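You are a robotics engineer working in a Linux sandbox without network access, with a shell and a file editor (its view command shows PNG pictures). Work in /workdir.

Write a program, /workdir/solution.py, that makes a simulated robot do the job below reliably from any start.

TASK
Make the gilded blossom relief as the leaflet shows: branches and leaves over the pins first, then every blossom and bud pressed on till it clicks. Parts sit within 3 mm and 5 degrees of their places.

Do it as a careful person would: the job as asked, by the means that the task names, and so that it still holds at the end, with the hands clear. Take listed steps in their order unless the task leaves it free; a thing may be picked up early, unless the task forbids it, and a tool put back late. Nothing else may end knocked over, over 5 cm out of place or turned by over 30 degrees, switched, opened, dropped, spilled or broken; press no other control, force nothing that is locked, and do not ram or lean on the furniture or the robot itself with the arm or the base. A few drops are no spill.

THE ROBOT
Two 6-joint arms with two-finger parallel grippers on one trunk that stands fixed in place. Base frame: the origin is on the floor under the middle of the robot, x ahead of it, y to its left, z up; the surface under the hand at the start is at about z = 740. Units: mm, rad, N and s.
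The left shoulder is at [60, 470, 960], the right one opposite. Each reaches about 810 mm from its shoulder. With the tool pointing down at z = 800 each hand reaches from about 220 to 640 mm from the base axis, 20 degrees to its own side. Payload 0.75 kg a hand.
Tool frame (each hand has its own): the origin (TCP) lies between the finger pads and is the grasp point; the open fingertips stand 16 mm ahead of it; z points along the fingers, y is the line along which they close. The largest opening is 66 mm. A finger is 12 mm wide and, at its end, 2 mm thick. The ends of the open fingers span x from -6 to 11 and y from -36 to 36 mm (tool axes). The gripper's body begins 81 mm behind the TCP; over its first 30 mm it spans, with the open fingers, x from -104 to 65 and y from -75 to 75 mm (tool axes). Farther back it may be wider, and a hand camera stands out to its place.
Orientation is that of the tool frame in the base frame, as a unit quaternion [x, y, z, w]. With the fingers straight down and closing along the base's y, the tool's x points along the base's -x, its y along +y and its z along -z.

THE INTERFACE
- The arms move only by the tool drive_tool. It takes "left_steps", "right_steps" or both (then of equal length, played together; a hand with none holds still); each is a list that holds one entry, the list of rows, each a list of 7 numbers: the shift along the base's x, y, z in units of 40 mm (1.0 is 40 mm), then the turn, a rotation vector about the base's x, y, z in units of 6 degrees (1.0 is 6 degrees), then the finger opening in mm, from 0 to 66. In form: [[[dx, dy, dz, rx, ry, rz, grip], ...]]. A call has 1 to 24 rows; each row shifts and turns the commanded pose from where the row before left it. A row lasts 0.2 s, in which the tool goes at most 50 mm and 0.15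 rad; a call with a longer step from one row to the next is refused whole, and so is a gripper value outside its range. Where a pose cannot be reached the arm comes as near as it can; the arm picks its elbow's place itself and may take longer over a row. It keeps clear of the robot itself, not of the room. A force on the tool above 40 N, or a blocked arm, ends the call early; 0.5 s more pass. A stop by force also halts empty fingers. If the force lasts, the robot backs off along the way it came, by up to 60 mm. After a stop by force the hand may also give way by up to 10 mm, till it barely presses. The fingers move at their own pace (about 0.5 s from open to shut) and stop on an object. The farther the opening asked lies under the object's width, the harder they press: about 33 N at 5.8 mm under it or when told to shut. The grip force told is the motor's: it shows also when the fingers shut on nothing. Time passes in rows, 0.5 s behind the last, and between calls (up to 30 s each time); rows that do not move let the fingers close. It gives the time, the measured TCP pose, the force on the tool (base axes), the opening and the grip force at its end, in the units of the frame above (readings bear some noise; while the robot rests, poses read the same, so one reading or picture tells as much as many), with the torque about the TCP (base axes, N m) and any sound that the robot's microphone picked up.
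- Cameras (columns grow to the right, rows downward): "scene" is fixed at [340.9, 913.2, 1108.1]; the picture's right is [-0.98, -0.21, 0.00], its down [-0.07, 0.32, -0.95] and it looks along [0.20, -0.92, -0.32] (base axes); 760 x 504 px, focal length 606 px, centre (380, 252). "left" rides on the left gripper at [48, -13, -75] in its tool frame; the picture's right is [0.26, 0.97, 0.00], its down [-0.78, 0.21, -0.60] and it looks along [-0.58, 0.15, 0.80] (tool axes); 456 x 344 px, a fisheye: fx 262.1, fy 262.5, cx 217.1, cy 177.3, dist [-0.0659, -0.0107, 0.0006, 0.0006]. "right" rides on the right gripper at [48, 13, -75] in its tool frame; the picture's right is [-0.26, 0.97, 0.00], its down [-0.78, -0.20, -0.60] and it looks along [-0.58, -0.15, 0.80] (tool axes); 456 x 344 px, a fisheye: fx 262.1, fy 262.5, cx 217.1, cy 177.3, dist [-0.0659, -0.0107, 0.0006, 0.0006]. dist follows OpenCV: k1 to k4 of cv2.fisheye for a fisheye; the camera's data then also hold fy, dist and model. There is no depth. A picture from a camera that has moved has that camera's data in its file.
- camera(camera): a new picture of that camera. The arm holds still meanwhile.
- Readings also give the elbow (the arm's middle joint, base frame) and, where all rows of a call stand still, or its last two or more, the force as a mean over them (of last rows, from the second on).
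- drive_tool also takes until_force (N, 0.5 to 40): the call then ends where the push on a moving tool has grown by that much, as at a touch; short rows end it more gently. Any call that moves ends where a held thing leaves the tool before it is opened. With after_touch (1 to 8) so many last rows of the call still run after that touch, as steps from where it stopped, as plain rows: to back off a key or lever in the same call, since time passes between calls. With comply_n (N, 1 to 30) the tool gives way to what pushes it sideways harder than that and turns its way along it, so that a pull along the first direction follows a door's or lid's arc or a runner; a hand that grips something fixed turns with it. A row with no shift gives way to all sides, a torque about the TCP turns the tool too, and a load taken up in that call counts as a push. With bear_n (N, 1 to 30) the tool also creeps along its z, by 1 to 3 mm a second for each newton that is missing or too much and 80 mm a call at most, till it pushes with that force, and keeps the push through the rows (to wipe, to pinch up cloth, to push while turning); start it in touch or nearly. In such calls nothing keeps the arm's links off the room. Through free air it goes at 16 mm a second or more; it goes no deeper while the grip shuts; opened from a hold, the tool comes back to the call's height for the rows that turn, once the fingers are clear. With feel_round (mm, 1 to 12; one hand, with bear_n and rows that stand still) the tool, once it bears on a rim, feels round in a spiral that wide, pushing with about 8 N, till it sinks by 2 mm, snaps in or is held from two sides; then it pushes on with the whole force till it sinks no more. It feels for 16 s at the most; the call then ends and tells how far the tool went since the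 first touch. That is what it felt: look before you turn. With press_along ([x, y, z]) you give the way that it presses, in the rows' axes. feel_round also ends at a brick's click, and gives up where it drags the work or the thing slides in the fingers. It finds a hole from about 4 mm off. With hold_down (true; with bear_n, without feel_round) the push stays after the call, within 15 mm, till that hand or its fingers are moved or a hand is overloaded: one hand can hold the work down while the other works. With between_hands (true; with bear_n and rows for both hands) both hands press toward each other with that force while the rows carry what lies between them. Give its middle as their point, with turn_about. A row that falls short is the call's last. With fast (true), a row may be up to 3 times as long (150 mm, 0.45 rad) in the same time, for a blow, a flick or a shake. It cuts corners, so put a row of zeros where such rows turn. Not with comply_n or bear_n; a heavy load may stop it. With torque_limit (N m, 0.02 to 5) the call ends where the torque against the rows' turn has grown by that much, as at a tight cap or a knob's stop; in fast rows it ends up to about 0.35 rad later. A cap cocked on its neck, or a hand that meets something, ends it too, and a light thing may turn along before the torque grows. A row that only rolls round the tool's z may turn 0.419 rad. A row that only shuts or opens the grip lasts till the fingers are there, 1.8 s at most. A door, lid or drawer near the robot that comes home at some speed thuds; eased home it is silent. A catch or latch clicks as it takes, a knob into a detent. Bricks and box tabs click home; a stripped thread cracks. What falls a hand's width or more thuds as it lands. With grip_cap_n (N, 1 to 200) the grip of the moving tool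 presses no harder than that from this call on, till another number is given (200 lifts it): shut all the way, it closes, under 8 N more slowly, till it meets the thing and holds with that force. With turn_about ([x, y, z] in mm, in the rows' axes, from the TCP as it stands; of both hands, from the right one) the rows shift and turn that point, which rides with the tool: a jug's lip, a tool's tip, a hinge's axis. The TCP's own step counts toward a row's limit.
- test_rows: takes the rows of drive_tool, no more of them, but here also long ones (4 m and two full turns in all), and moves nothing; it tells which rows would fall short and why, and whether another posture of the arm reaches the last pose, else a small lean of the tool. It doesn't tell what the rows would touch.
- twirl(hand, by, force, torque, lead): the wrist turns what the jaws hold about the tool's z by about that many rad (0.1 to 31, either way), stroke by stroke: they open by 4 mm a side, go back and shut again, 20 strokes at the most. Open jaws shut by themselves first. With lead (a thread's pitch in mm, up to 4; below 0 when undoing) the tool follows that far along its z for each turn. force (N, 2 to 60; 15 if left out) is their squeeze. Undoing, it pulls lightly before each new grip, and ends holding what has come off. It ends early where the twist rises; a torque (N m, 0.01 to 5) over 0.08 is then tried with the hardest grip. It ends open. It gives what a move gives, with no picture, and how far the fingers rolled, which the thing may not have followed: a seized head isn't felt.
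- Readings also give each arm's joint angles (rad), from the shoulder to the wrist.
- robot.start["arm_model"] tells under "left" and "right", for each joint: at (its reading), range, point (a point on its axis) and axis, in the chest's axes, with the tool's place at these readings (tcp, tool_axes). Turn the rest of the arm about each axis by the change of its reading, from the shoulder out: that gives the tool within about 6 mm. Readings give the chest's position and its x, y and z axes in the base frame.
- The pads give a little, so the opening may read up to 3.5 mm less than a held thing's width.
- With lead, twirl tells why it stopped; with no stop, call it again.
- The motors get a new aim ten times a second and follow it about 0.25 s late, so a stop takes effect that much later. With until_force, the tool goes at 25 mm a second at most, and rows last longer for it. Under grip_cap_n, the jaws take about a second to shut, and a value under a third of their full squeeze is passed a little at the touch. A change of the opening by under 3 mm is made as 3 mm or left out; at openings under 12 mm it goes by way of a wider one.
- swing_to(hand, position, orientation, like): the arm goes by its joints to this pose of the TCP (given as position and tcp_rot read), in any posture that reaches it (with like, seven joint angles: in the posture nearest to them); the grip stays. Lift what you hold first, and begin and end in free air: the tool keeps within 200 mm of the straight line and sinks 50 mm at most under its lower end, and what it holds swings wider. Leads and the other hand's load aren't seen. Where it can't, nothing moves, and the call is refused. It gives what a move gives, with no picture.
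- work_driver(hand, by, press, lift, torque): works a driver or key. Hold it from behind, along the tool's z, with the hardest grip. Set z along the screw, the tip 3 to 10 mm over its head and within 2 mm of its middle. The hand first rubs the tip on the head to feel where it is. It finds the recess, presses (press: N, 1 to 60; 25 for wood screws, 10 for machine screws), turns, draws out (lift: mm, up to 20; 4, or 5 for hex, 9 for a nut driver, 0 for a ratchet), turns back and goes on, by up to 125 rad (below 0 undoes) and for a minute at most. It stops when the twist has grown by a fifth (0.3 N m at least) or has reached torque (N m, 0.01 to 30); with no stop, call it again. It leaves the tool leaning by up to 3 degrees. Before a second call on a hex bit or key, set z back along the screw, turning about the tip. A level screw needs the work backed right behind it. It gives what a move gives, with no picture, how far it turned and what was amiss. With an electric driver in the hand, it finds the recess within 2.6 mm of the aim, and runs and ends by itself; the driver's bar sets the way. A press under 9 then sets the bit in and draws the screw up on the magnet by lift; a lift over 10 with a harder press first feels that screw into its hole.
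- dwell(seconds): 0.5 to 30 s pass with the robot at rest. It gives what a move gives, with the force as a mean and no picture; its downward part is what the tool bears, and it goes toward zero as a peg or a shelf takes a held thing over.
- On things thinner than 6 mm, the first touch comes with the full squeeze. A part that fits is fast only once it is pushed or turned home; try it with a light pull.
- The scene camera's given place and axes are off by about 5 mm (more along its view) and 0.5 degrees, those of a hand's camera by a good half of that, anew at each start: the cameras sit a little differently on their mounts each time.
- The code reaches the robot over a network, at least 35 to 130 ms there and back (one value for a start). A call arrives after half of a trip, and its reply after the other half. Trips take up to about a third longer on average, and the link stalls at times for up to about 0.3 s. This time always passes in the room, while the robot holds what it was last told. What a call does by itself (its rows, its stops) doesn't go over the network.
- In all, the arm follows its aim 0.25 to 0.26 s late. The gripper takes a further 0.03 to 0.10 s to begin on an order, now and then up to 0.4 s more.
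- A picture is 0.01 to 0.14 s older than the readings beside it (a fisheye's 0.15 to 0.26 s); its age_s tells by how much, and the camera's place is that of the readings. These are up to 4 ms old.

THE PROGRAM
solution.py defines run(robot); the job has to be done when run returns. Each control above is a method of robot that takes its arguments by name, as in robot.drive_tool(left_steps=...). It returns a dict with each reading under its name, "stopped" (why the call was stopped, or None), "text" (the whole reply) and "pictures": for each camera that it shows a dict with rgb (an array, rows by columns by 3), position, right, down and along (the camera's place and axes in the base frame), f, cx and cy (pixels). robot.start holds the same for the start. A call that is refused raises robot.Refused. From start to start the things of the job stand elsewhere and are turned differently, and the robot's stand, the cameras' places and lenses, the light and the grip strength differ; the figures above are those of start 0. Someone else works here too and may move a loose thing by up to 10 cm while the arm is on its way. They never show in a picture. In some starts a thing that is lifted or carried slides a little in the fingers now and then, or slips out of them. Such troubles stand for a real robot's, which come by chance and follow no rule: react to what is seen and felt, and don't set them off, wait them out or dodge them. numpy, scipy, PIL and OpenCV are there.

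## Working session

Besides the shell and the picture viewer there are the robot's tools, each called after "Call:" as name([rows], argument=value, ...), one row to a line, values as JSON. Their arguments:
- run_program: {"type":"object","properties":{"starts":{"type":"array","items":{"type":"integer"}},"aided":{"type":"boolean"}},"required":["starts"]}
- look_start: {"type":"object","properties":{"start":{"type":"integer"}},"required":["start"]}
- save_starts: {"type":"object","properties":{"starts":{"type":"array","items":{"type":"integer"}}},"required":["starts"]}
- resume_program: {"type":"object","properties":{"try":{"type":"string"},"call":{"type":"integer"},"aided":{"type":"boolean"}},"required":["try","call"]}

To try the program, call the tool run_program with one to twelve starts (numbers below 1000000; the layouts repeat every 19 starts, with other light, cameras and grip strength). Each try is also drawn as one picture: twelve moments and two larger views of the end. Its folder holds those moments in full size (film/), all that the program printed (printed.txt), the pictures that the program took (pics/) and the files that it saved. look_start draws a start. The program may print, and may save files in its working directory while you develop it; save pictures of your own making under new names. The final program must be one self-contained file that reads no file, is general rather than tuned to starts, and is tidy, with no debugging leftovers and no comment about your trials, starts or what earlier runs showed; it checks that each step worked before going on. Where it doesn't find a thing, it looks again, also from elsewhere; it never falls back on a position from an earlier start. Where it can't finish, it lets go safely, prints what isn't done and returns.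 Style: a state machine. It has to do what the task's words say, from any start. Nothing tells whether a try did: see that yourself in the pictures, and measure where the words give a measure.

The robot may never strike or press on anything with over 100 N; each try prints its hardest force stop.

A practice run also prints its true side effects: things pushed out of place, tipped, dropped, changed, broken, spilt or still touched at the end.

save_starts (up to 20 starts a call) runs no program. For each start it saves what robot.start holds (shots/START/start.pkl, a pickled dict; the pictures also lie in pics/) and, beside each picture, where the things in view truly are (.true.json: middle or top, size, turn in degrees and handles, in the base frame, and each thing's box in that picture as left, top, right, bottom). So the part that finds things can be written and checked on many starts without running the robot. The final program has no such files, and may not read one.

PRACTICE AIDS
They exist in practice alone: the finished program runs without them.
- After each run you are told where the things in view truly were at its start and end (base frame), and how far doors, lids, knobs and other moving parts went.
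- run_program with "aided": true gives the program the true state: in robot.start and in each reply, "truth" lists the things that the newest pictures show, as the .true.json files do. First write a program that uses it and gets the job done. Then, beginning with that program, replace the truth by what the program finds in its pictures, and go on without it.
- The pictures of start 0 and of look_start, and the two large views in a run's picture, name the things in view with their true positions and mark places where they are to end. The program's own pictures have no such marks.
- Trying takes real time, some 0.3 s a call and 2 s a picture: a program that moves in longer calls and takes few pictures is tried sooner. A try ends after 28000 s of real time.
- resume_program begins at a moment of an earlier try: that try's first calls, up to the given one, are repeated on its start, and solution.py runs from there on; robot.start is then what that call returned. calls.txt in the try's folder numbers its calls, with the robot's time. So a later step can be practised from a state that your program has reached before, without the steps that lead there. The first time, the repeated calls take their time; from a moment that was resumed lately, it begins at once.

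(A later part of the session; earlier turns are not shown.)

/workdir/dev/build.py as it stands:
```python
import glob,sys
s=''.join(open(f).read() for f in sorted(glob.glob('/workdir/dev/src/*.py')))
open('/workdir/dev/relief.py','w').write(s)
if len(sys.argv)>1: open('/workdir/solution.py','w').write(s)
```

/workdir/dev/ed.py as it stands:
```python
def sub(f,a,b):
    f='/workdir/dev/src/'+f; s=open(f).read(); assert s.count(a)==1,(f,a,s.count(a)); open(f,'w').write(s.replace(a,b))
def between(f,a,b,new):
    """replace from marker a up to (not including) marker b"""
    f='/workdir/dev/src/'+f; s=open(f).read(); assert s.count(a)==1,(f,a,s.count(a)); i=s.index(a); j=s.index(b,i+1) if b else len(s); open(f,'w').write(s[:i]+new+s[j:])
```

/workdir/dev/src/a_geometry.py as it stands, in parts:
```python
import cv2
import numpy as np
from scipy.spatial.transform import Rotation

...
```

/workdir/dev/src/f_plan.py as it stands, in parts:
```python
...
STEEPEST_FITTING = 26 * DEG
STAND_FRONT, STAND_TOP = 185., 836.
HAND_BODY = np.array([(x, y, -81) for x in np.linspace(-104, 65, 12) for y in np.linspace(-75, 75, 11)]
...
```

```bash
        """Goes straight up till the fingertips and what they hold are that high over the table."""
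        tool = self.arm.tool()
        lowest = min(apply(tool, TIP)[2], np.inf if self.held is None else (tool @ self.held)[2, 3])
        if lowest < self.scene.table + height - 5:
            self.arm.move([shift(0, 0, self.scene.table + height - lowest) @ tool])
            self.check_hold()

    def travel(self, goal):
        self.rise(CLEAR)
        self.arm.move(self.arm.route(goal))
        self.check_hold()

    def settle(self, goal, tolerance, point=TIP, askew=.03):
        """Brings a point of the tool onto its goal, in free air; tells whether it came near."""
        for _ in range(4):
            miss, turn = self.arm.miss(goal, point), norm(logm(goal[:3, :3].T @ self.arm.tool()[:3, :3]))
            if norm(miss) > 12 or turn > askew:
                self.arm.move([goal])
            elif norm(miss * (1, 1, .5)) > tolerance:
                self.arm.nudge(miss, point)
            self.check_hold()
            if self.arm.halted:
                return False
        return norm(self.arm.miss(goal, point)) < tolerance + 3

    def look(self):
        return self.scene.view(self.arm, self.arm.photograph())

    def look_at(self, target, distance, swing=0., roll=0., least_tilt=0.):
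        """Looks with the tool pointing at a target, leaning no more than the reach needs."""
        arm, target = self.arm, np.array([*target[:2], self.scene.table + 10])
        for tilt in np.arange(least_tilt, .9, .03):
            turn = pointing(arm.bearing(target) + swing, tilt) @ rz(roll)
            tool = frame(turn, target - distance * turn[:, 2])
            if arm.stretch(tool) < REACH - 10:
                break
        if self.held is None:
            arm.grip = OPEN
        self.travel(tool)
        return self.look()

    def nearer_arm(self, point):
        return min(self.arms, key=lambda arm: norm((point[:2] - arm.shoulder[:2])) - 80 * (arm is self.arm))

    def find_panel(self, view=None):
        """Finds the panel in a view, or else from higher up and from other sides."""
        targets = [self.scene.panel[:2, 3]] * 2 + [(450, 0), (560, 0), (380, 120), (380, -120)]
        for number, target in enumerate([None] * (view is not None) + targets):
            if target is not None:
                view = self.look_at(target, 260, roll=.5 * (number % 3 - 1))
            if self.scene.find_panel(view, self.in_hand()):
                self.panel = view.panel
                return target is None
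        self.trouble = 'the panel is not to be found'
        return False

    def in_hand(self):
        return [] if self.held is None else [(self.errand.kind.solids, self.arm.fingers @ self.held)]

    def find_held(self, view):
        match = self.scene.fit_held(view, self.errand.kind, self.held)
        if match.score > .45:
            self.held = inv(self.arm.fingers) @ match.pose
        return match.score > .45

    def missing(self):
        """The kinds of which fewer parts are known than there are open places."""
        return [kind for kind in KINDS if sum(part.kind is kind for part in self.scene.parts)
                < sum(place.kind is kind and place.filled is None for place in self.scene.places)]

    def scan(self, target, kinds=KINDS, distance=200, roll=0.):
        view = self.look_at(target, distance, roll=roll)
        self.scene.find_panel(view, anywhere=False)
        self.scene.find_parts(view, target, 240, kinds)

    def setback(self, state):
        self.setbacks += 1
        return state

    # -------- getting the part onto its pins

    def held_at(self, height):
        """The tool's pose with the part's underside over its seat, that high over the table."""
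        return self.panel @ shift(0, 0, height - self.seat[2, 3]) @ self.seat @ inv(self.held)

    def height(self):
        return (inv(self.panel) @ self.arm.tool() @ self.held)[2, 3]

    def lower(self, height):
        """Lets the part down in short steps over its seat, till it is at the height or rests on something."""
        point, short = self.held[:3, 3], 0
        while self.height() > height + .8 and short < 4.5:
            before = self.height()
            wanted = min(3, before - height + .5)
            self.arm.nudge(self.arm.miss(self.held_at(before - wanted), point), point, free=False)
            self.check_hold()
            sunk = before - self.height()
            short = max(wanted - sunk, .5) + (short if sunk < 1.5 else 0)
        return self.height() < height + 1.5

    def feel_round(self, radius):
        self.arm.press(0)
        self.arm.drive([], 2, bear_n=6, feel_round=radius, press_along=[0, 0, -1])
        self.arm.aim = self.arm.angles
        self.check_hold()

    def press_till_click(self, forces, point):
        start = apply(self.arm.tool(), point)
        for force in forces:
            if self.arm.clicked or norm(apply(self.arm.tool(), point) - start) > 9:
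                break
            self.arm.press(force, point)
        self.arm.press(0)

    def let_go(self):
        self.arm.press(0)
        self.held = None
        self.arm.set_grip(self.errand.grip.width + 12)
        self.rise(CLEAR)

    # -------- the states

    def calibrate(self):
        for arm in self.arms:
            self.use(arm)
            self.find_panel()
            if self.trouble:
                return self.finish
            for distance, swing, roll, tilt in ((140, -.4, 0, .2), (130, .5, -.3, 0), (130, 0, .6, .5)):
                self.find_panel(self.look_at(self.scene.panel[:2, 3], distance, swing * arm.sign, roll * arm.sign, tilt))
            for x, y in FIRST_VIEWS:
                self.scan((x, y * arm.sign))
        self.scene.settle_waists()
        return self.search if self.missing() else self.plan_pull

    def search(self):
        """Looks for missing parts all over the table."""
        roll = .6 * ((self.setbacks + 1) % 3 - 1)
        sides = self.arms[::-1] if self.missing()[0] in CLICKING else self.arms
        for arm, (x, y) in product(sides, MORE_VIEWS + FIRST_VIEWS):
            if not self.missing():
                break
            self.use(arm)
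            self.scan((x, y * arm.sign), self.missing(), 170, roll)
        return self.plan_pull

    def plan_pull(self):
        """The far pins are out of reach, so the panel is drawn nearer, once nothing lies in its way."""
        goal = flat(*WORK_POSE[:2], self.scene.table, WORK_POSE[2])
        if self.trouble or self.setbacks > MOST_SETBACKS or distance_left(self.scene.panel, goal) < 20:
            return self.choose
        self.stroke = self.planner.pull(goal)
        if self.stroke is None:
            return self.choose
        way = self.stroke.poses + way_between(self.stroke.poses[-1], goal)
        in_the_way, self.errand = self.planner.clearing(way, self.setbacks)
        if self.errand:
            return self.pick
        return self.setback(self.choose) if in_the_way else self.slide

    def slide(self):
        stroke, scene = self.stroke, self.scene
        arm, before = stroke.arm, stroke.poses[0]
        after = self.plan_pull if stroke.pinched else self.plan_push
        self.use(arm)
        arm.grip = OPEN
        self.travel(shift(0, 0, CLEAR) @ before @ stroke.tool)
        if not self.find_panel(self.look()) or distance_left(self.panel, before) > 12:
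            return self.setback(after)
        if self.home is None:
            self.home = scene.panel
        tool, arm.grip = self.panel @ stroke.tool, PIN_OPENING * stroke.pinched
        if not (self.settle(shift(0, 0, 22) @ tool, 2) and self.settle(tool, 1.5)):
            return self.setback(after)
        arm.set_grip(0)
        move = stroke.move * (1 + (not stroke.pinched) * PUSH_GAP / norm(stroke.move))
        for share in [*np.linspace(0, 1, int(norm(move) / 15) + 2)[1:], 1]:
            miss = arm.miss(shift(move * share) @ tool)
            if arm.halted or norm(miss) > 50 or (stroke.pinched and not 3 < arm.opening < 10):
                break
            arm.nudge(miss * min(1, 25 / norm(miss)), free=False)
        arm.press(0)
        gone = -arm.miss(tool) - (move - stroke.move)
        if stroke.pinched:
            arm.set_grip(PIN_OPENING)
        else:
            arm.nudge(-4 * move / norm(move))
        arm.grip = OPEN * stroke.pinched if False else arm.grip
        self.rise(CLEAR + 20)
        arm.set_grip(OPEN)
        scene.loosen_panel(8, .08, slid(before, stroke.handle, gone)[-1])
        self.find_panel(self.look())
        scene.carry_along(before)
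        return after if distance_left(scene.panel, stroke.poses[-1]) < norm(move) / 2 else self.setback(after)

    def choose(self):
        """Picks the next errand of the leaflet's current step."""
        if self.setbacks > MOST_SETBACKS:
            self.trouble = self.trouble or 'too many tries in a row went wrong'
        if self.trouble:
            return self.put_back
        waiting = [[place for place in self.scene.places if place.kind is kind and place.filled is None]
                   for kind in STEPS[self.step]]
        if not any(waiting):
            return self.inspect
        for places in filter(None, waiting):
            self.errand = self.planner.fitting(places, self.setbacks)
            if self.errand:
                return self.pick
        self.use(self.nearer_arm(self.scene.panel[:3, 3]))
        self.find_panel()
        for part in [part for part in self.scene.parts if part.kind in STEPS[self.step]]:
            self.use(self.nearer_arm(part.pose[:3, 3]))
            self.scan(part.pose[:2, 3], distance=140)
        return self.setback(self.search if self.missing() else self.plan_pull)

    def pick(self):
        errand, scene = self.errand, self.scene
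        arm, part, grip = errand.arm, errand.part, errand.grip
        self.use(arm)
        for height, opening in ((CLEAR, OPEN), (26, grip.width + 14), (0, grip.width + 12)):
            tool = self.planner.best_turn(arm, part.kind, grip.tool, grip.width, part.pose, self.planner.columns(part))[1]
            if tool is None:
                return self.setback(self.plan_pull)
            arm.grip = opening
            if height == CLEAR:
                self.travel(shift(0, 0, height) @ tool)
            elif not (self.settle(shift(0, 0, max(height, 9)) @ tool, 2.5) and (height or self.settle(tool, 1))):
                return self.setback(self.plan_pull)
            if height and not scene.refit(self.look(), part):
                scene.parts.remove(part)
                self.scan(part.pose[:2, 3])
                return self.setback(self.plan_pull)
        arm.set_grip(0)
        if not -7 < arm.opening - grip.width < 5 or arm.opening < 3:
            arm.set_grip(grip.width + 14)
            self.scan(part.pose[:2, 3], distance=140)
            return self.setback(self.plan_pull)
        self.held = inv(arm.tool()) @ part.pose
        scene.parts.remove(part)
        self.misses = 0
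        return self.carry if errand.place else self.set_down

    def carry(self):
        """Brings the part over its place, turned so that the hand has most room."""
        arm, place = self.arm, self.errand.place
        self.panel = self.scene.panel
        tool = self.planner.best_turn(arm, place.kind, inv(self.held), self.errand.grip.width, self.panel @ place.pose,
                                      self.planner.columns(place))[1]
        if tool is None or self.trouble or self.setbacks > MOST_SETBACKS:
            return self.setback(self.set_down)
        self.seat = inv(self.panel) @ tool @ self.held
        self.travel(self.held_at(CLEAR))
        return self.align

    def align(self):
        """Sees the part and the panel in one picture, and comes down to just over the pins."""
        while True:
            planned, view = self.held_at(CLEAR), self.look()
            if not self.find_held(view):
                return self.setback(self.set_down)
            if not self.find_panel(view):
                return self.setback(self.carry)
            change = untwist(inv(planned) @ self.held_at(CLEAR))
            if norm(change[:3]) > .12 or norm(change[3:]) > 10:
                return self.setback(self.carry)
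            if self.height() < PIN_TOP + 14 and norm(change[:3]) < .04:
                return self.insert
            if not self.settle(self.held_at(PIN_TOP + 9), 1.5, self.held[:3, 3], .012):
                return self.setback(self.carry)

    def insert(self):
        arm, kind, point = self.arm, self.errand.kind, self.held[:3, 3]
        arm.clicked = False
        self.settle(self.held_at(PIN_TOP + 6), 1.5, point, .012)
        self.settle(self.held_at(PIN_TOP + 3), .6, point)
        self.scene.loosen_panel(1, .005)
        for ledge in (PIN_TOP,) if kind in CLICKING else (PIN_TOP, SHOULDER):
            if not self.lower(ledge - 3.7) and self.misses % 2:
                self.feel_round(2.5)
            if self.height() > ledge - 2.2:
                arm.press(0)
                self.rise(PIN_TOP + 12)
                self.misses += 1
                return self.setback(self.align if self.misses < 6 else self.set_down)
        if kind in CLICKING:
            self.press_till_click((6, 11, 16, 21, 26), point)
            self.errand.place.clicked = arm.clicked
        else:
            self.lower(FACE + .5)
        self.errand.place.filled = inv(self.panel) @ arm.tool() @ self.held
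        self.let_go()
        return self.check

    def check(self):
        """Sees whether the part that was let go sits in its place."""
        place = self.errand.place
        self.arm.set_grip(OPEN)
        view = self.look()
        self.find_panel(view)
        if not self.scene.check_place(view, place):
            view = self.look_at(apply(self.scene.panel, place.pose[:3, 3]), 110, roll=.4)
            self.find_panel(view)
            if not self.scene.check_place(view, place):
                return self.setback(self.reopen)
        if place.kind in CLICKING and not place.clicked:
            return self.press_home
        self.setbacks = 0
        return self.choose

    def press_home(self):
        """Presses a blossom that hasn't clicked in the fingers with the shut fingertips."""
        arm, place = self.arm, self.errand.place
        top = apply(self.panel @ place.filled, [0, 0, place.kind.discs[0, 3]])
        tools = [Grip(top, arm.bearing(top), tilt, top[2] - 5 * np.sin(tilt), 0).tool for tilt in TILTS[:4]]
        tool = next((tool for tool in tools if arm.reaches(tool)), tools[-1])
        arm.grip, arm.clicked = 0, False
        self.travel(shift(0, 0, 30) @ tool)
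        self.find_panel(self.look())
        tool = shift(apply(self.panel @ place.filled, [0, 0, place.kind.discs[0, 3]]) - top) @ tool
        if self.settle(shift(0, 0, 8) @ tool, 1.5) and self.settle(shift(0, 0, 2.5) @ tool, .7):
            arm.nudge(arm.miss(shift(0, 0, -1) @ tool), free=False)
            self.press_till_click((8, 16, 22, 28, 33, 37), TIP)
        place.clicked = arm.clicked
        self.rise(CLEAR + 10)
        self.setbacks += not place.clicked
        return self.check if self.setbacks <= MOST_SETBACKS else self.choose

    def reopen(self):
        """A part that doesn't sit right counts as loose again."""
        place = self.errand.place
        place.filled, place.clicked = None, False
        self.step = min(self.step, next(n for n, kinds in enumerate(STEPS) if place.kind in kinds))
        self.scan(apply(self.scene.panel, place.pose[:3, 3]), [place.kind], 130)
        return self.plan_pull

    def set_down(self):
        errand, arm, scene = self.errand, self.arm, self.scene
        columns, tool = self.planner.columns(), None
        spots = self.planner.free_spots(errand.part, arm, arm, [scene.panel])
        for spot in [errand.spot] * (errand.spot is not None) + list(islice(spots, 40)):
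            tool = self.planner.best_turn(arm, errand.kind, inv(self.held), errand.grip.width, spot, columns)[1]
            if tool is not None:
                break
        if tool is None:
            spot = errand.part.pose
            tool = spot @ errand.grip.tool
        spot = tool @ self.held
        self.travel(shift(0, 0, CLEAR) @ tool)
        self.find_held(self.look())
        tool = spot @ inv(self.held)
        self.settle(shift(0, 0, 8) @ tool, 2.5)
        for height in (3, -1.5):
            arm.nudge(arm.miss(shift(0, 0, height) @ tool), free=False)
        self.check_hold()
        self.let_go()
        part = Part(errand.kind, spot)
        arm.set_grip(OPEN)
        if scene.refit(self.look(), part):
            scene.parts.append(part)
        else:
            self.scan(spot[:2, 3], [errand.kind], 140)
        return self.plan_pull

    def recover(self):
        """Looks for a dropped part where it fell."""
        below = apply(self.arm.tool(), TIP)
        self.held = None
        self.scene.loosen_panel(1, .005)
        self.scan(below[:2], [self.errand.kind], 170)
        return self.setback(self.plan_pull)

    def inspect(self):
        """Before the next step, sees that all that has been fitted still sits right."""
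        scene = self.scene
        unseen = [place for place in scene.places if place.filled is not None]
        for u in (-70, 70):
            view = self.look_at(apply(scene.panel, [u, 0, 0]), 150)
            if self.find_panel(view):
                unseen = [place for place in unseen if not scene.check_place(view, place)]
        for place in unseen:
            view = self.look_at(apply(scene.panel, place.pose[:3, 3]), 110, roll=-.4)
            if not (self.find_panel(view) and scene.check_place(view, place)):
                self.errand = Errand(self.arm, Part(place.kind, scene.panel @ place.filled), GRIPS[place.kind][0], place)
                return self.check
        self.step += 1
        return self.choose if self.step < len(STEPS) else self.put_back

    def put_back(self):
        self.setbacks = 0
        return self.plan_push

    def plan_push(self):
        """Pushes the panel back to where it lay."""
        if self.home is None or self.setbacks > 3 or distance_left(self.scene.panel, self.home) < 20:
            return self.finish
        self.stroke = self.planner.push(self.home)
        if self.stroke is None or self.planner.clearing(self.stroke.poses, 0)[0]:
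            return self.finish
        return self.slide

    def finish(self):
        for arm in self.arms:
            self.park(arm)
        undone = [str(place) for place in self.scene.places
                  if place.filled is None or (place.kind in CLICKING and not place.clicked)]
        print('Not done, as %s: %s.' % (self.trouble, ', '.join(undone)) if undone else 'The relief is made.')


def run(robot):
    Job(robot).run()
E
python3 - <<'E'
from ed import *
sub('g_job.py','''        arm.grip = OPEN * stroke.pinched if False else arm.grip
''','')
f='e_scene.py'
sub(f,'''    def fit_held(self''','''    def refit(self, view, part):
        """Finds a loose part again from near by; tells whether it still lies there."""
        others = [(self.relief(), inv(view.camera) @ self.panel)]
        lean = .1 if self.on_panel(part.pose[:3, 3]) else .004
        turns = [0] if part.kind in BRANCHES or part.kind is BUD else [0, .33, -.33]
        for turn in turns:
            match = self.fit_part(view, part.kind, part.pose @ frame(rz(turn * part.kind.period)), others, lean, 16)
            if match.score > .6:
                part.pose = view.camera @ match.pose
                return True
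        return False

    def carry_along(self, before):
        """Loose parts on the panel go with it."""
        for part in self.parts:
            if (abs((inv(before) @ part.pose)[:2, 3]) < HALF_PANEL).all():
                part.pose = self.panel @ inv(before) @ part.pose

    def check_place(self, view, place):
        """Fits the part on a place and tells whether it sits right."""
        if view.panel is None:
            return False
        kind, panel = place.kind, inv(view.camera) @ view.panel
        seat = place.pose @ frame(rz(round(yaw_of(place.filled) / kind.period) * kind.period))
        doubt = spread(.03, .03, 1e-3 if kind is BUD else .05, 1, 1, 2)
        match = view.picture.match(kind.solids, panel @ seat, doubt, [(self.relief(place), panel)])
        error = inv(panel @ seat) @ match.pose
        good = (match.score > .55 and match.agreeing > 25 and norm(error[:2, 3]) < 2 and abs(error[2, 3]) < 3
                and lean_of(error) < 4 * DEG and abs(yaw_of(error)) < 4 * DEG)
        if good:
            place.filled = seat @ error
        return good

    def fit_held(self''')
sub(f,'''        guess, _, doubt = self.forecast(view, lambda state: shift(0, 0, state[26] - self.table) @ pose)
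        turn = .001 if kind is BUD else .15
        return view.picture.match(kind.solids, guess, doubt + spread(lean, lean, turn, 6, 6, .2), others, widest)''','''        guess, _, doubt = self.forecast(view, lambda state: shift(0, 0, state[26] - self.table) @ pose)
        doubt += spread(lean, lean, .001 if kind is BUD else .15, 6, 6, 50 * lean)
        return view.picture.match(kind.solids, guess, doubt, others, widest)''')
E
cat > tracer.py <<'E'
"""dev only: logs what the job does"""
import pickle,time,copy,sys,os
from dbg import *
import relief as R
from rec import Rec
STATES='calibrate search plan_pull slide choose pick carry align insert check press_home reopen set_down recover inspect put_back plan_push finish'.split()
f2=lambda v,n=1:'['+' '.join('%.*f'%(n,x) for x in np.ravel(v))+']'
six=lambda P:f2(untwist(P)*[57.3,57.3,57.3,1,1,1])
class T: job=None; rec=None; k=0; fits=[]; nudges=[]; out=None
def log(*a): print(*a,file=T.out,flush=True)
def wrapm(cls,name,after=None,before=None):
    f=getattr(cls,name)
    def g(s,*a,**k):
        b=before(s,*a,**k) if before else None
        r=f(s,*a,**k)
        if after: after(s,r,b,*a,**k)
        return r
    g.__name__=name; setattr(cls,name,g)
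def mark(view,body,shaded=False): view.marks=getattr(view,'marks',[])+[(body,shaded)]
def flush():
    v=getattr(T,'view',None)
    if v is not None:
        m=getattr(v,'marks',[]); cv2.imwrite('v%03d.jpg'%v.k,draw(v.picture,[b for b,_ in m],text='%d %s'%(v.k,v.state),shaded=any(s for _,s in m)),[1,88]); T.view=None
def install():
    def st(name):
        def b(j): T.state=name; e=j.errand; log('%s #%d t%.0f sb%d'%(name.upper(),T.rec.n,T.rec.last['clock'],j.setbacks),*([e.arm.side,e.kind.name,f2(e.part.pose[:3,3],0),'tilt %.0f'%(e.grip.tilt/DEG),'->',e.place or f2(e.spot[:2,3],0)] if name=='pick' else [j.stroke.arm.side,j.stroke.handle,f2(j.stroke.move,0),'from',f2(j.scene.state[24:]*[1,1,1,57.3]),'expect',f2(j.stroke.poses[-1][:2,3]),round(yaw_of(j.stroke.poses[-1])/DEG),'tilt %.0f'%(180-lean_of(j.stroke.tool)/DEG)] if name=='slide' else []))
        wrapm(R.Job,name,before=b)
    for n in STATES+getattr(T,'more',[]):
        if hasattr(R.Job,n): st(n)
    def a(s,v,b,*x): flush(); T.k+=1; v.k=T.k; v.state=T.state; v.call=T.rec.n; T.view=v
    wrapm(R.Scene,'view',a)
    def a(s,r,b,view,others=(),anywhere=True):
        if r: mark(view,(s.relief(),inv(view.camera)@view.panel))
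        if not r or b is None or apart(b,view.panel)>2 or T.state in('calibrate','slide') or T.last.score<.75: log('  v%d panel'%view.k,r,'%.2f %d'%(T.last.score,T.last.agreeing),f2(s.state[24:]*[1,1,1,57.3]),six(inv(b)@view.panel) if r else '',f2(view.arm.errors[:6]/DEG) if T.state=='calibrate' else '')
    wrapm(R.Scene,'find_panel',a,lambda s,*x,**k:setattr(T,'last',Match(None,None)) or s.panel)
    def a(s,r,b,*x,**k): T.last=max(T.last,r,key=lambda m:m.merit)
    wrapm(R.Scene,'fit_panel',a)
    def a(s,r,b,*x,**k): T.m=r
    wrapm(R.Picture,'match',a)
    def a(s,r,b,view,*x,**k):
        for p in r: mark(view,(p.kind.solids,inv(view.camera)@p.pose))
        log('  v%d parts'%view.k,' '.join(p.kind.name[:2] for p in r),'missing',[k.name[:2] for k in T.job.missing()],len(s.parts))
    wrapm(R.Scene,'find_parts',a)
    def a(s,r,b,view,part): mark(view,(part.kind.solids,T.m.pose)); log('  v%d refit'%view.k,r,'%.2f %d'%(T.m.score,T.m.agreeing),six(inv(b)@part.pose))
    wrapm(R.Scene,'refit',a,lambda s,v,p:p.pose)
    def a(s,r,b,view,kind,held):
        mark(view,(kind.solids,r.pose),True); log('  v%d held %.2f %d w%.1f'%(view.k,r.score,r.agreeing,view.arm.opening),six(inv(view.arm.fingers@held)@r.pose),'sd',f2(np.sqrt(np.diag(r.covariance))*[57,57,57,1,1,1],2))
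        T.fits.append(dict(what='held',k=view.k,call=view.call,kind=kind.name,pose=r.pose,fingers=view.arm.fingers,opening=view.arm.opening,panel=inv(view.camera)@s.panel,filled=[p.filled for p in s.places]))
    wrapm(R.Scene,'fit_held',a)
    def a(s,r,b,view,place):
        if view.panel is None: return
        P=inv(view.camera)@view.panel; e=inv(P@place.pose)@T.m.pose; e=frame(rz(-round(yaw_of(e)/place.kind.period)*place.kind.period))@e if 0 else e@frame(rz(-round(yaw_of(e)/place.kind.period)*place.kind.period))
        if T.state!='inspect': mark(view,(place.kind.solids,T.m.pose))
        if T.state!='inspect' or not r: log('  v%d check'%view.k,place,r,'%.2f %d'%(T.m.score,T.m.agreeing),six(e))
        T.fits.append(dict(what='check',k=view.k,call=view.call,kind=place.kind.name,place=s.places.index(place),good=r,pose=T.m.pose,error=e,score=T.m.score,fingers=view.arm.fingers,opening=view.arm.opening,panel=P,filled=[p.filled for p in s.places]))
    wrapm(R.Scene,'check_place',a)
    def where(j):
        if j.held is None or j.seat is None: return ''
        e=inv(j.panel)@j.arm.tool()@j.held; d=j.panel[:3,:3]@(e[:3,3]-j.seat[:3,3]); d=rz(-j.arm.bearing(j.arm.tool()[:3,3]))@d
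        return f2([d[0],d[1],e[2,3]])
    def a(s,r,b,step,point=TIP,free=True,**k):
        T.nudges.append(dict(side=s.side,state=T.state,free=free,step=step,went=apply(s.tool(),point)-b[0],angles=b[1],aim=b[2],angles1=s.angles,aim1=s.aim,point=point,force=s.force,call=T.rec.n))
        if T.state=='insert': T.trail.append(where(T.job)+('' if free else 'F%.0f'%s.force[2]))
        if T.state=='slide' and not free: T.trail.append(f2(s.force,0)+'w%.0f'%s.opening)
    wrapm(R.Arm,'nudge',a,lambda s,step,point=TIP,*x,**k:(apply(s.tool(),point),s.angles,s.aim))
    def a(s,r,b,force,point=TIP):
        if force: T.trail.append('P%d%s%s%s'%(force,where(T.job),f2(s.force,0),'!' if s.clicked else ''))
        elif T.trail: log('   ',*T.trail); T.trail=[]
    wrapm(R.Arm,'press',a)
    wrapm(R.Job,'feel_round',lambda s,r,b,*x:log('    felt',where(s),s.arm.clicked))
    def a(s,r,b,goal,tol,point=TIP,*x):
        if not r: log('    settle failed',f2(s.arm.miss(goal,point)),s.arm.halted,f2(s.arm.force))
    wrapm(R.Job,'settle',a)
    def a(s,r,b,w):
        if w==0: log('    shut',s.opening)
    wrapm(R.Arm,'set_grip',a)
    T.trail=[]; T.state='start'
def run(robot,setup=None):
    T.out=open('trace.txt','w'); install(); T.rec=Rec(robot,log); T.job=R.Job(T.rec); t=time.time()
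    try:
        (setup or R.Job.run)(T.job)
    finally:
        flush(); T.rec.save(); pickle.dump((T.fits,T.nudges),open('fits.pkl','wb')); print('calls',T.rec.n,'views',T.k,'clock',T.rec.last['clock'],'cpu %.0f'%time.process_time(),'wall %.0f'%(time.time()-t))
E
python3 - <<'E'
s=open('/workdir/dev/rec.py').read()
s=s.replace("def __init__(s,robot):","def __init__(s,robot,say=print):\n        s.say=say").replace("print('   #%d'","s.say('   #%d'")
open('/workdir/dev/rec.py','w').write(s)
E
cat > ../solution.py <<'E'
import sys; sys.path.insert(0,'/workdir/dev')
from tracer import run
E
python3 build.py; cat > t6.py <<'E'
from truth import *
import time
o=[]
for s in range(19):
    r,arms,sc=load(s); pl=Planner(sc,arms); G=flat(*WORK_POSE[:2],740,WORK_POSE[2]); t=time.time(); out=[]; home=sc.panel; PP=[]
    for i in range(12):
        if distance_left(sc.panel,G)<20: break
        st=pl.pull(G)
        if st is None: out.append('NONE'); break
        way=st.poses+way_between(st.poses[-1],G); ps,e=pl.clearing(way,0)
        if e: e.part.pose=e.spot; out.append('%s>%s'%(e.kind.name[:2],e.spot[:2,3].astype(int))); continue
        if ps: out.append('BLOCKED'); break
        P=st.poses[-1]; PP.append(sc.panel); sc.state[[24,25,27]]=P[0,3],P[1,3],yaw_of(P); out.append('%s%s t%.0f'%(st.arm.side[0],st.handle.astype(int),180-lean_of(st.tool)/DEG))
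    out.append(str((sc.state[[24,25,27]]*[1,1,57.3]).astype(int))); o.append(top(sc,str(s),PP)); sc.parts=[]
    for q in sc.places: q.filled=q.pose
    for i in range(6):
        if distance_left(sc.panel,home)<20: break
        st=pl.push(home)
        if st is None: break
        P=st.poses[-1]; sc.state[[24,25,27]]=P[0,3],P[1,3],yaw_of(P); out.append('%s%d'%(st.arm.side[0],st.handle[0]))
    print(s,*out,'%.0f'%distance_left(sc.panel,home),'%.1fs'%(time.time()-t))
mont(o,cols=5)
E
python3 t6.py
```

```text
Traceback (most recent call last):
  File "<stdin>", line 184, in <module>
  File "/workdir/dev/ed.py", line 2, in sub
    f='/workdir/dev/src/'+f; s=open(f).read(); assert s.count(a)==1,(f,a,s.count(a)); open(f,'w').write(s.replace(a,b))
                                                      ^^^^^^^^^^^^^
AssertionError: ('/workdir/dev/src/f_plan.py', 'STAND_FRONT,', 2)
Traceback (most recent call last):
  File "/workdir/dev/t6.py", line 8, in <module>
    st=pl.pull(G)
  File "/workdir/dev/relief.py", line 1096, in pull
    return self.best_stroke(ways, goal, True)
           ~~~~~~~~~~~~~~~~^^^^^^^^^^^^^^^^^^
  File "/workdir/dev/relief.py", line 1114, in best_stroke
    for arm, side, skew, tilt in product(self.arms, (1, -1), (0, .4, -.4)[:1 + 2 * pinched], TILTS[:5]):
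                                 ^^^^^^^
NameError: name 'product' is not defined
```

```bash
cd /workdir/dev; python3 - <<'E'
from ed import *
sub('f_plan.py','''STAND_FRONT, STAND_TOP =''','''PIN_OPENING, PUSH_GAP = 24, 7
STAND_FRONT, STAND_TOP =''')
sub('a_geometry.py','''import cv2
import numpy as np
''','''from itertools import islice, product

import cv2
import numpy as np
from scipy.optimize import linear_sum_assignment
''')
E
python3 build.py; python3 t6.py
```

```text
0 th>[410 225] lo>[510 375] r[-40 -87] t18 r[20  8] t10 [361 -31 -93] r-15 r-30 r0 1 0.6s
1 wh>[ 410 -250] wh>[ 485 -400] pi>[ 510 -475] l[ 25 -55] t25 r[ 25 -55] t0 [359 -30 -88] r45 r45 12 0.5s
2 wh>[ 485 -325] wh>[ 510 -400] l[ 25 -55] t25 r[ 25 -55] t10 [362 -38 -96] r45 r45 r75 4 0.5s
3 wh>[ 435 -250] pi>[ 485 -325] pi>[ 510 -400] l[ 25 -55] t32 l[-40 -87] t10 [364 -20 -82] r0 l0 l-45 4 0.7s
4 wh>[ 485 -350] l[ 25 -55] t18 l[-40 -87] t0 [362 -26 -86] r15 r30 9 0.3s
5 wh>[ 435 -275] pi>[ 460 -350] l[ 25 -55] t18 l[20  8] t25 [360 -31 -91] r60 r60 3 0.4s
6 wh>[ 510 -325] pi>[ 510 -525] l[ 25 -55] t25 r[ 25 -55] t0 [362 -37 -96] r45 r45 10 0.4s
7 wh>[ 435 -250] pi>[ 510 -425] l[ 25 -55] t18 l[-20  60] t25 [359 -30 -90] r60 r75 8 0.3s
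8 wh>[ 385 -250] l[ 25 -55] t25 l[-40 -87] t0 [360 -30 -89] r15 r30 2 0.3s
9 wh>[ 410 -250] wh>[ 510 -350] l[ 25 -55] t18 l[ 25 -55] t18 [359 -31 -89] r45 r60 16 0.3s
10 wh>[ 485 -325] l[ 25 -55] t18 l[-45 -35] t10 [364 -28 -84] r30 l0 13 0.3s
11 th>[485 350] wh>[ 460 -250] wh>[ 385 -250] pi>[ 435 -325] pi>[ 535 -300] l[ 25 -55] t32 r[ 25 -55] t10 [363 -40 -98] r45 r45 r75 5 1.1s
12 wh>[ 460 -250] wh>[ 510 -300] pi>[ 510 -450] l[ 25 -55] t25 l[ 25 -55] t18 [362 -37 -95] r45 r45 r75 3 0.6s
13 wh>[ 460 -325] pi>[ 510 -375] l[ 25 -55] t25 r[ 25 -55] t0 [362 -37 -96] r45 r45 20 0.4s
14 wh>[ 485 -350] l[ 25 -55] t25 l[-40 -87] t0 [362 -26 -86] r15 r30 6 0.3s
15 wh>[ 435 -250] pi>[ 510 -425] l[ 25 -55] t25 r[ 25 -55] t0 [362 -38 -96] r45 r45 r90 4 0.4s
16 wh>[ 485 -325] wh>[ 510 -400] l[ 25 -55] t25 r[ 25 -55] t0 [359 -30 -88] r45 r45 2 0.4s
17 wh>[ 435 -250] pi>[ 510 -400] l[ 25 -55] t32 r[ 25 -55] t10 [362 -37 -95] r45 r45 r75 5 0.4s
18 wh>[ 485 -350] l[ 25 -55] t25 l[-40 -87] t0 [361 -29 -88] r30 r15 2 0.3s
```

Call:
run_program(starts=[7], aided=true)

```text
start 7: the program ran to its end; ended at 1693 s after 1308 calls; force stops 0; side effects: none; picture: runs/017_start7/film.png
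truly, at the start (base frame, mm): gilded panel middle [495.0, 49.0, 758.0], turned -89.0 degrees; thick branch middle [436.0, 299.0, 744.0], turned -121.0 degrees; long branch middle [595.0, 317.0, 744.0], turned -124.0 degrees; forked branch middle [385.0, 481.0, 744.0], turned -89.0 degrees; bent branch middle [524.0, 327.0, 744.0], turned -112.0 degrees; leaf rosette middle [677.0, 100.0, 744.0], turned -59.0 degrees; leaf rosette middle [662.0, 250.0, 744.0], turned -88.0 degrees; leaf rosette middle [695.0, 389.0, 744.0], turned -69.0 degrees; white blossom middle [409.0, -205.0, 747.0], turned -92.0 degrees; white blossom middle [519.0, -253.0, 747.0], turned -42.0 degrees; white blossom middle [703.0, -312.0, 747.0], turned -50.0 degrees; white blossom middle [430.0, -340.0, 747.0], turned 8.0 degrees; white blossom middle [650.0, -221.0, 747.0], turned 48.0 degrees; pink blossom middle [369.0, -262.0, 747.0], turned 100.0 degrees; pink blossom middle [488.0, -348.0, 747.0], turned 107.0 degrees; pink blossom middle [510.0, -141.0, 747.0], turned 132.0 degrees
truly, at the end (base frame, mm): gilded panel middle [356.0, -32.0, 758.0], turned -91.0 degrees; thick branch middle [297.0, 50.0, 764.0], turned -91.0 degrees; long branch middle [394.0, -96.0, 764.0], turned -91.0 degrees; forked branch middle [382.0, 45.0, 764.0], turned -91.0 degrees; bent branch middle [313.0, -92.0, 764.0], turned -91.0 degrees; leaf rosette middle [355.0, -118.0, 764.0], turned -98.0 degrees; leaf rosette middle [269.0, 8.0, 764.0], turned 149.0 degrees; leaf rosette middle [417.0, -13.0, 764.0], turned -150.0 degrees; white blossom middle [511.0, -474.0, 747.0], turned -130.0 degrees; white blossom middle [519.0, -253.0, 747.0], turned -42.0 degrees; white blossom middle [703.0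, -312.0, 747.0], turned -50.0 degrees; white blossom middle [430.0, -340.0, 747.0], turned 8.0 degrees; white blossom middle [650.0, -221.0, 747.0], turned 48.0 degrees; pink blossom middle [369.0, -262.0, 747.0], turned 100.0 degrees; pink blossom middle [488.0, -348.0, 747.0], turned 107.0 degrees; pink blossom middle [462.0, -272.0, 747.0], turned 122.0 degrees
Not done, as too many tries in a row went wrong: leaf rosette at (85, 0), bud at (-20, 60), bud at (85, 0), bud at (-40, -87), pink blossom at (-125, 36), pink blossom at (-88, -5), pink blossom at (20, 8), pink blossom at (30, 85), pink blossom at (90, -50), white blossom at (-105, -70), white blossom at (-75, 55), white blossom at (-45, -35), white blossom at (25, -55), white blossom at (75, 50).
calls 1308 views 341 clock 1692.9 cpu 57 wall 1234
```

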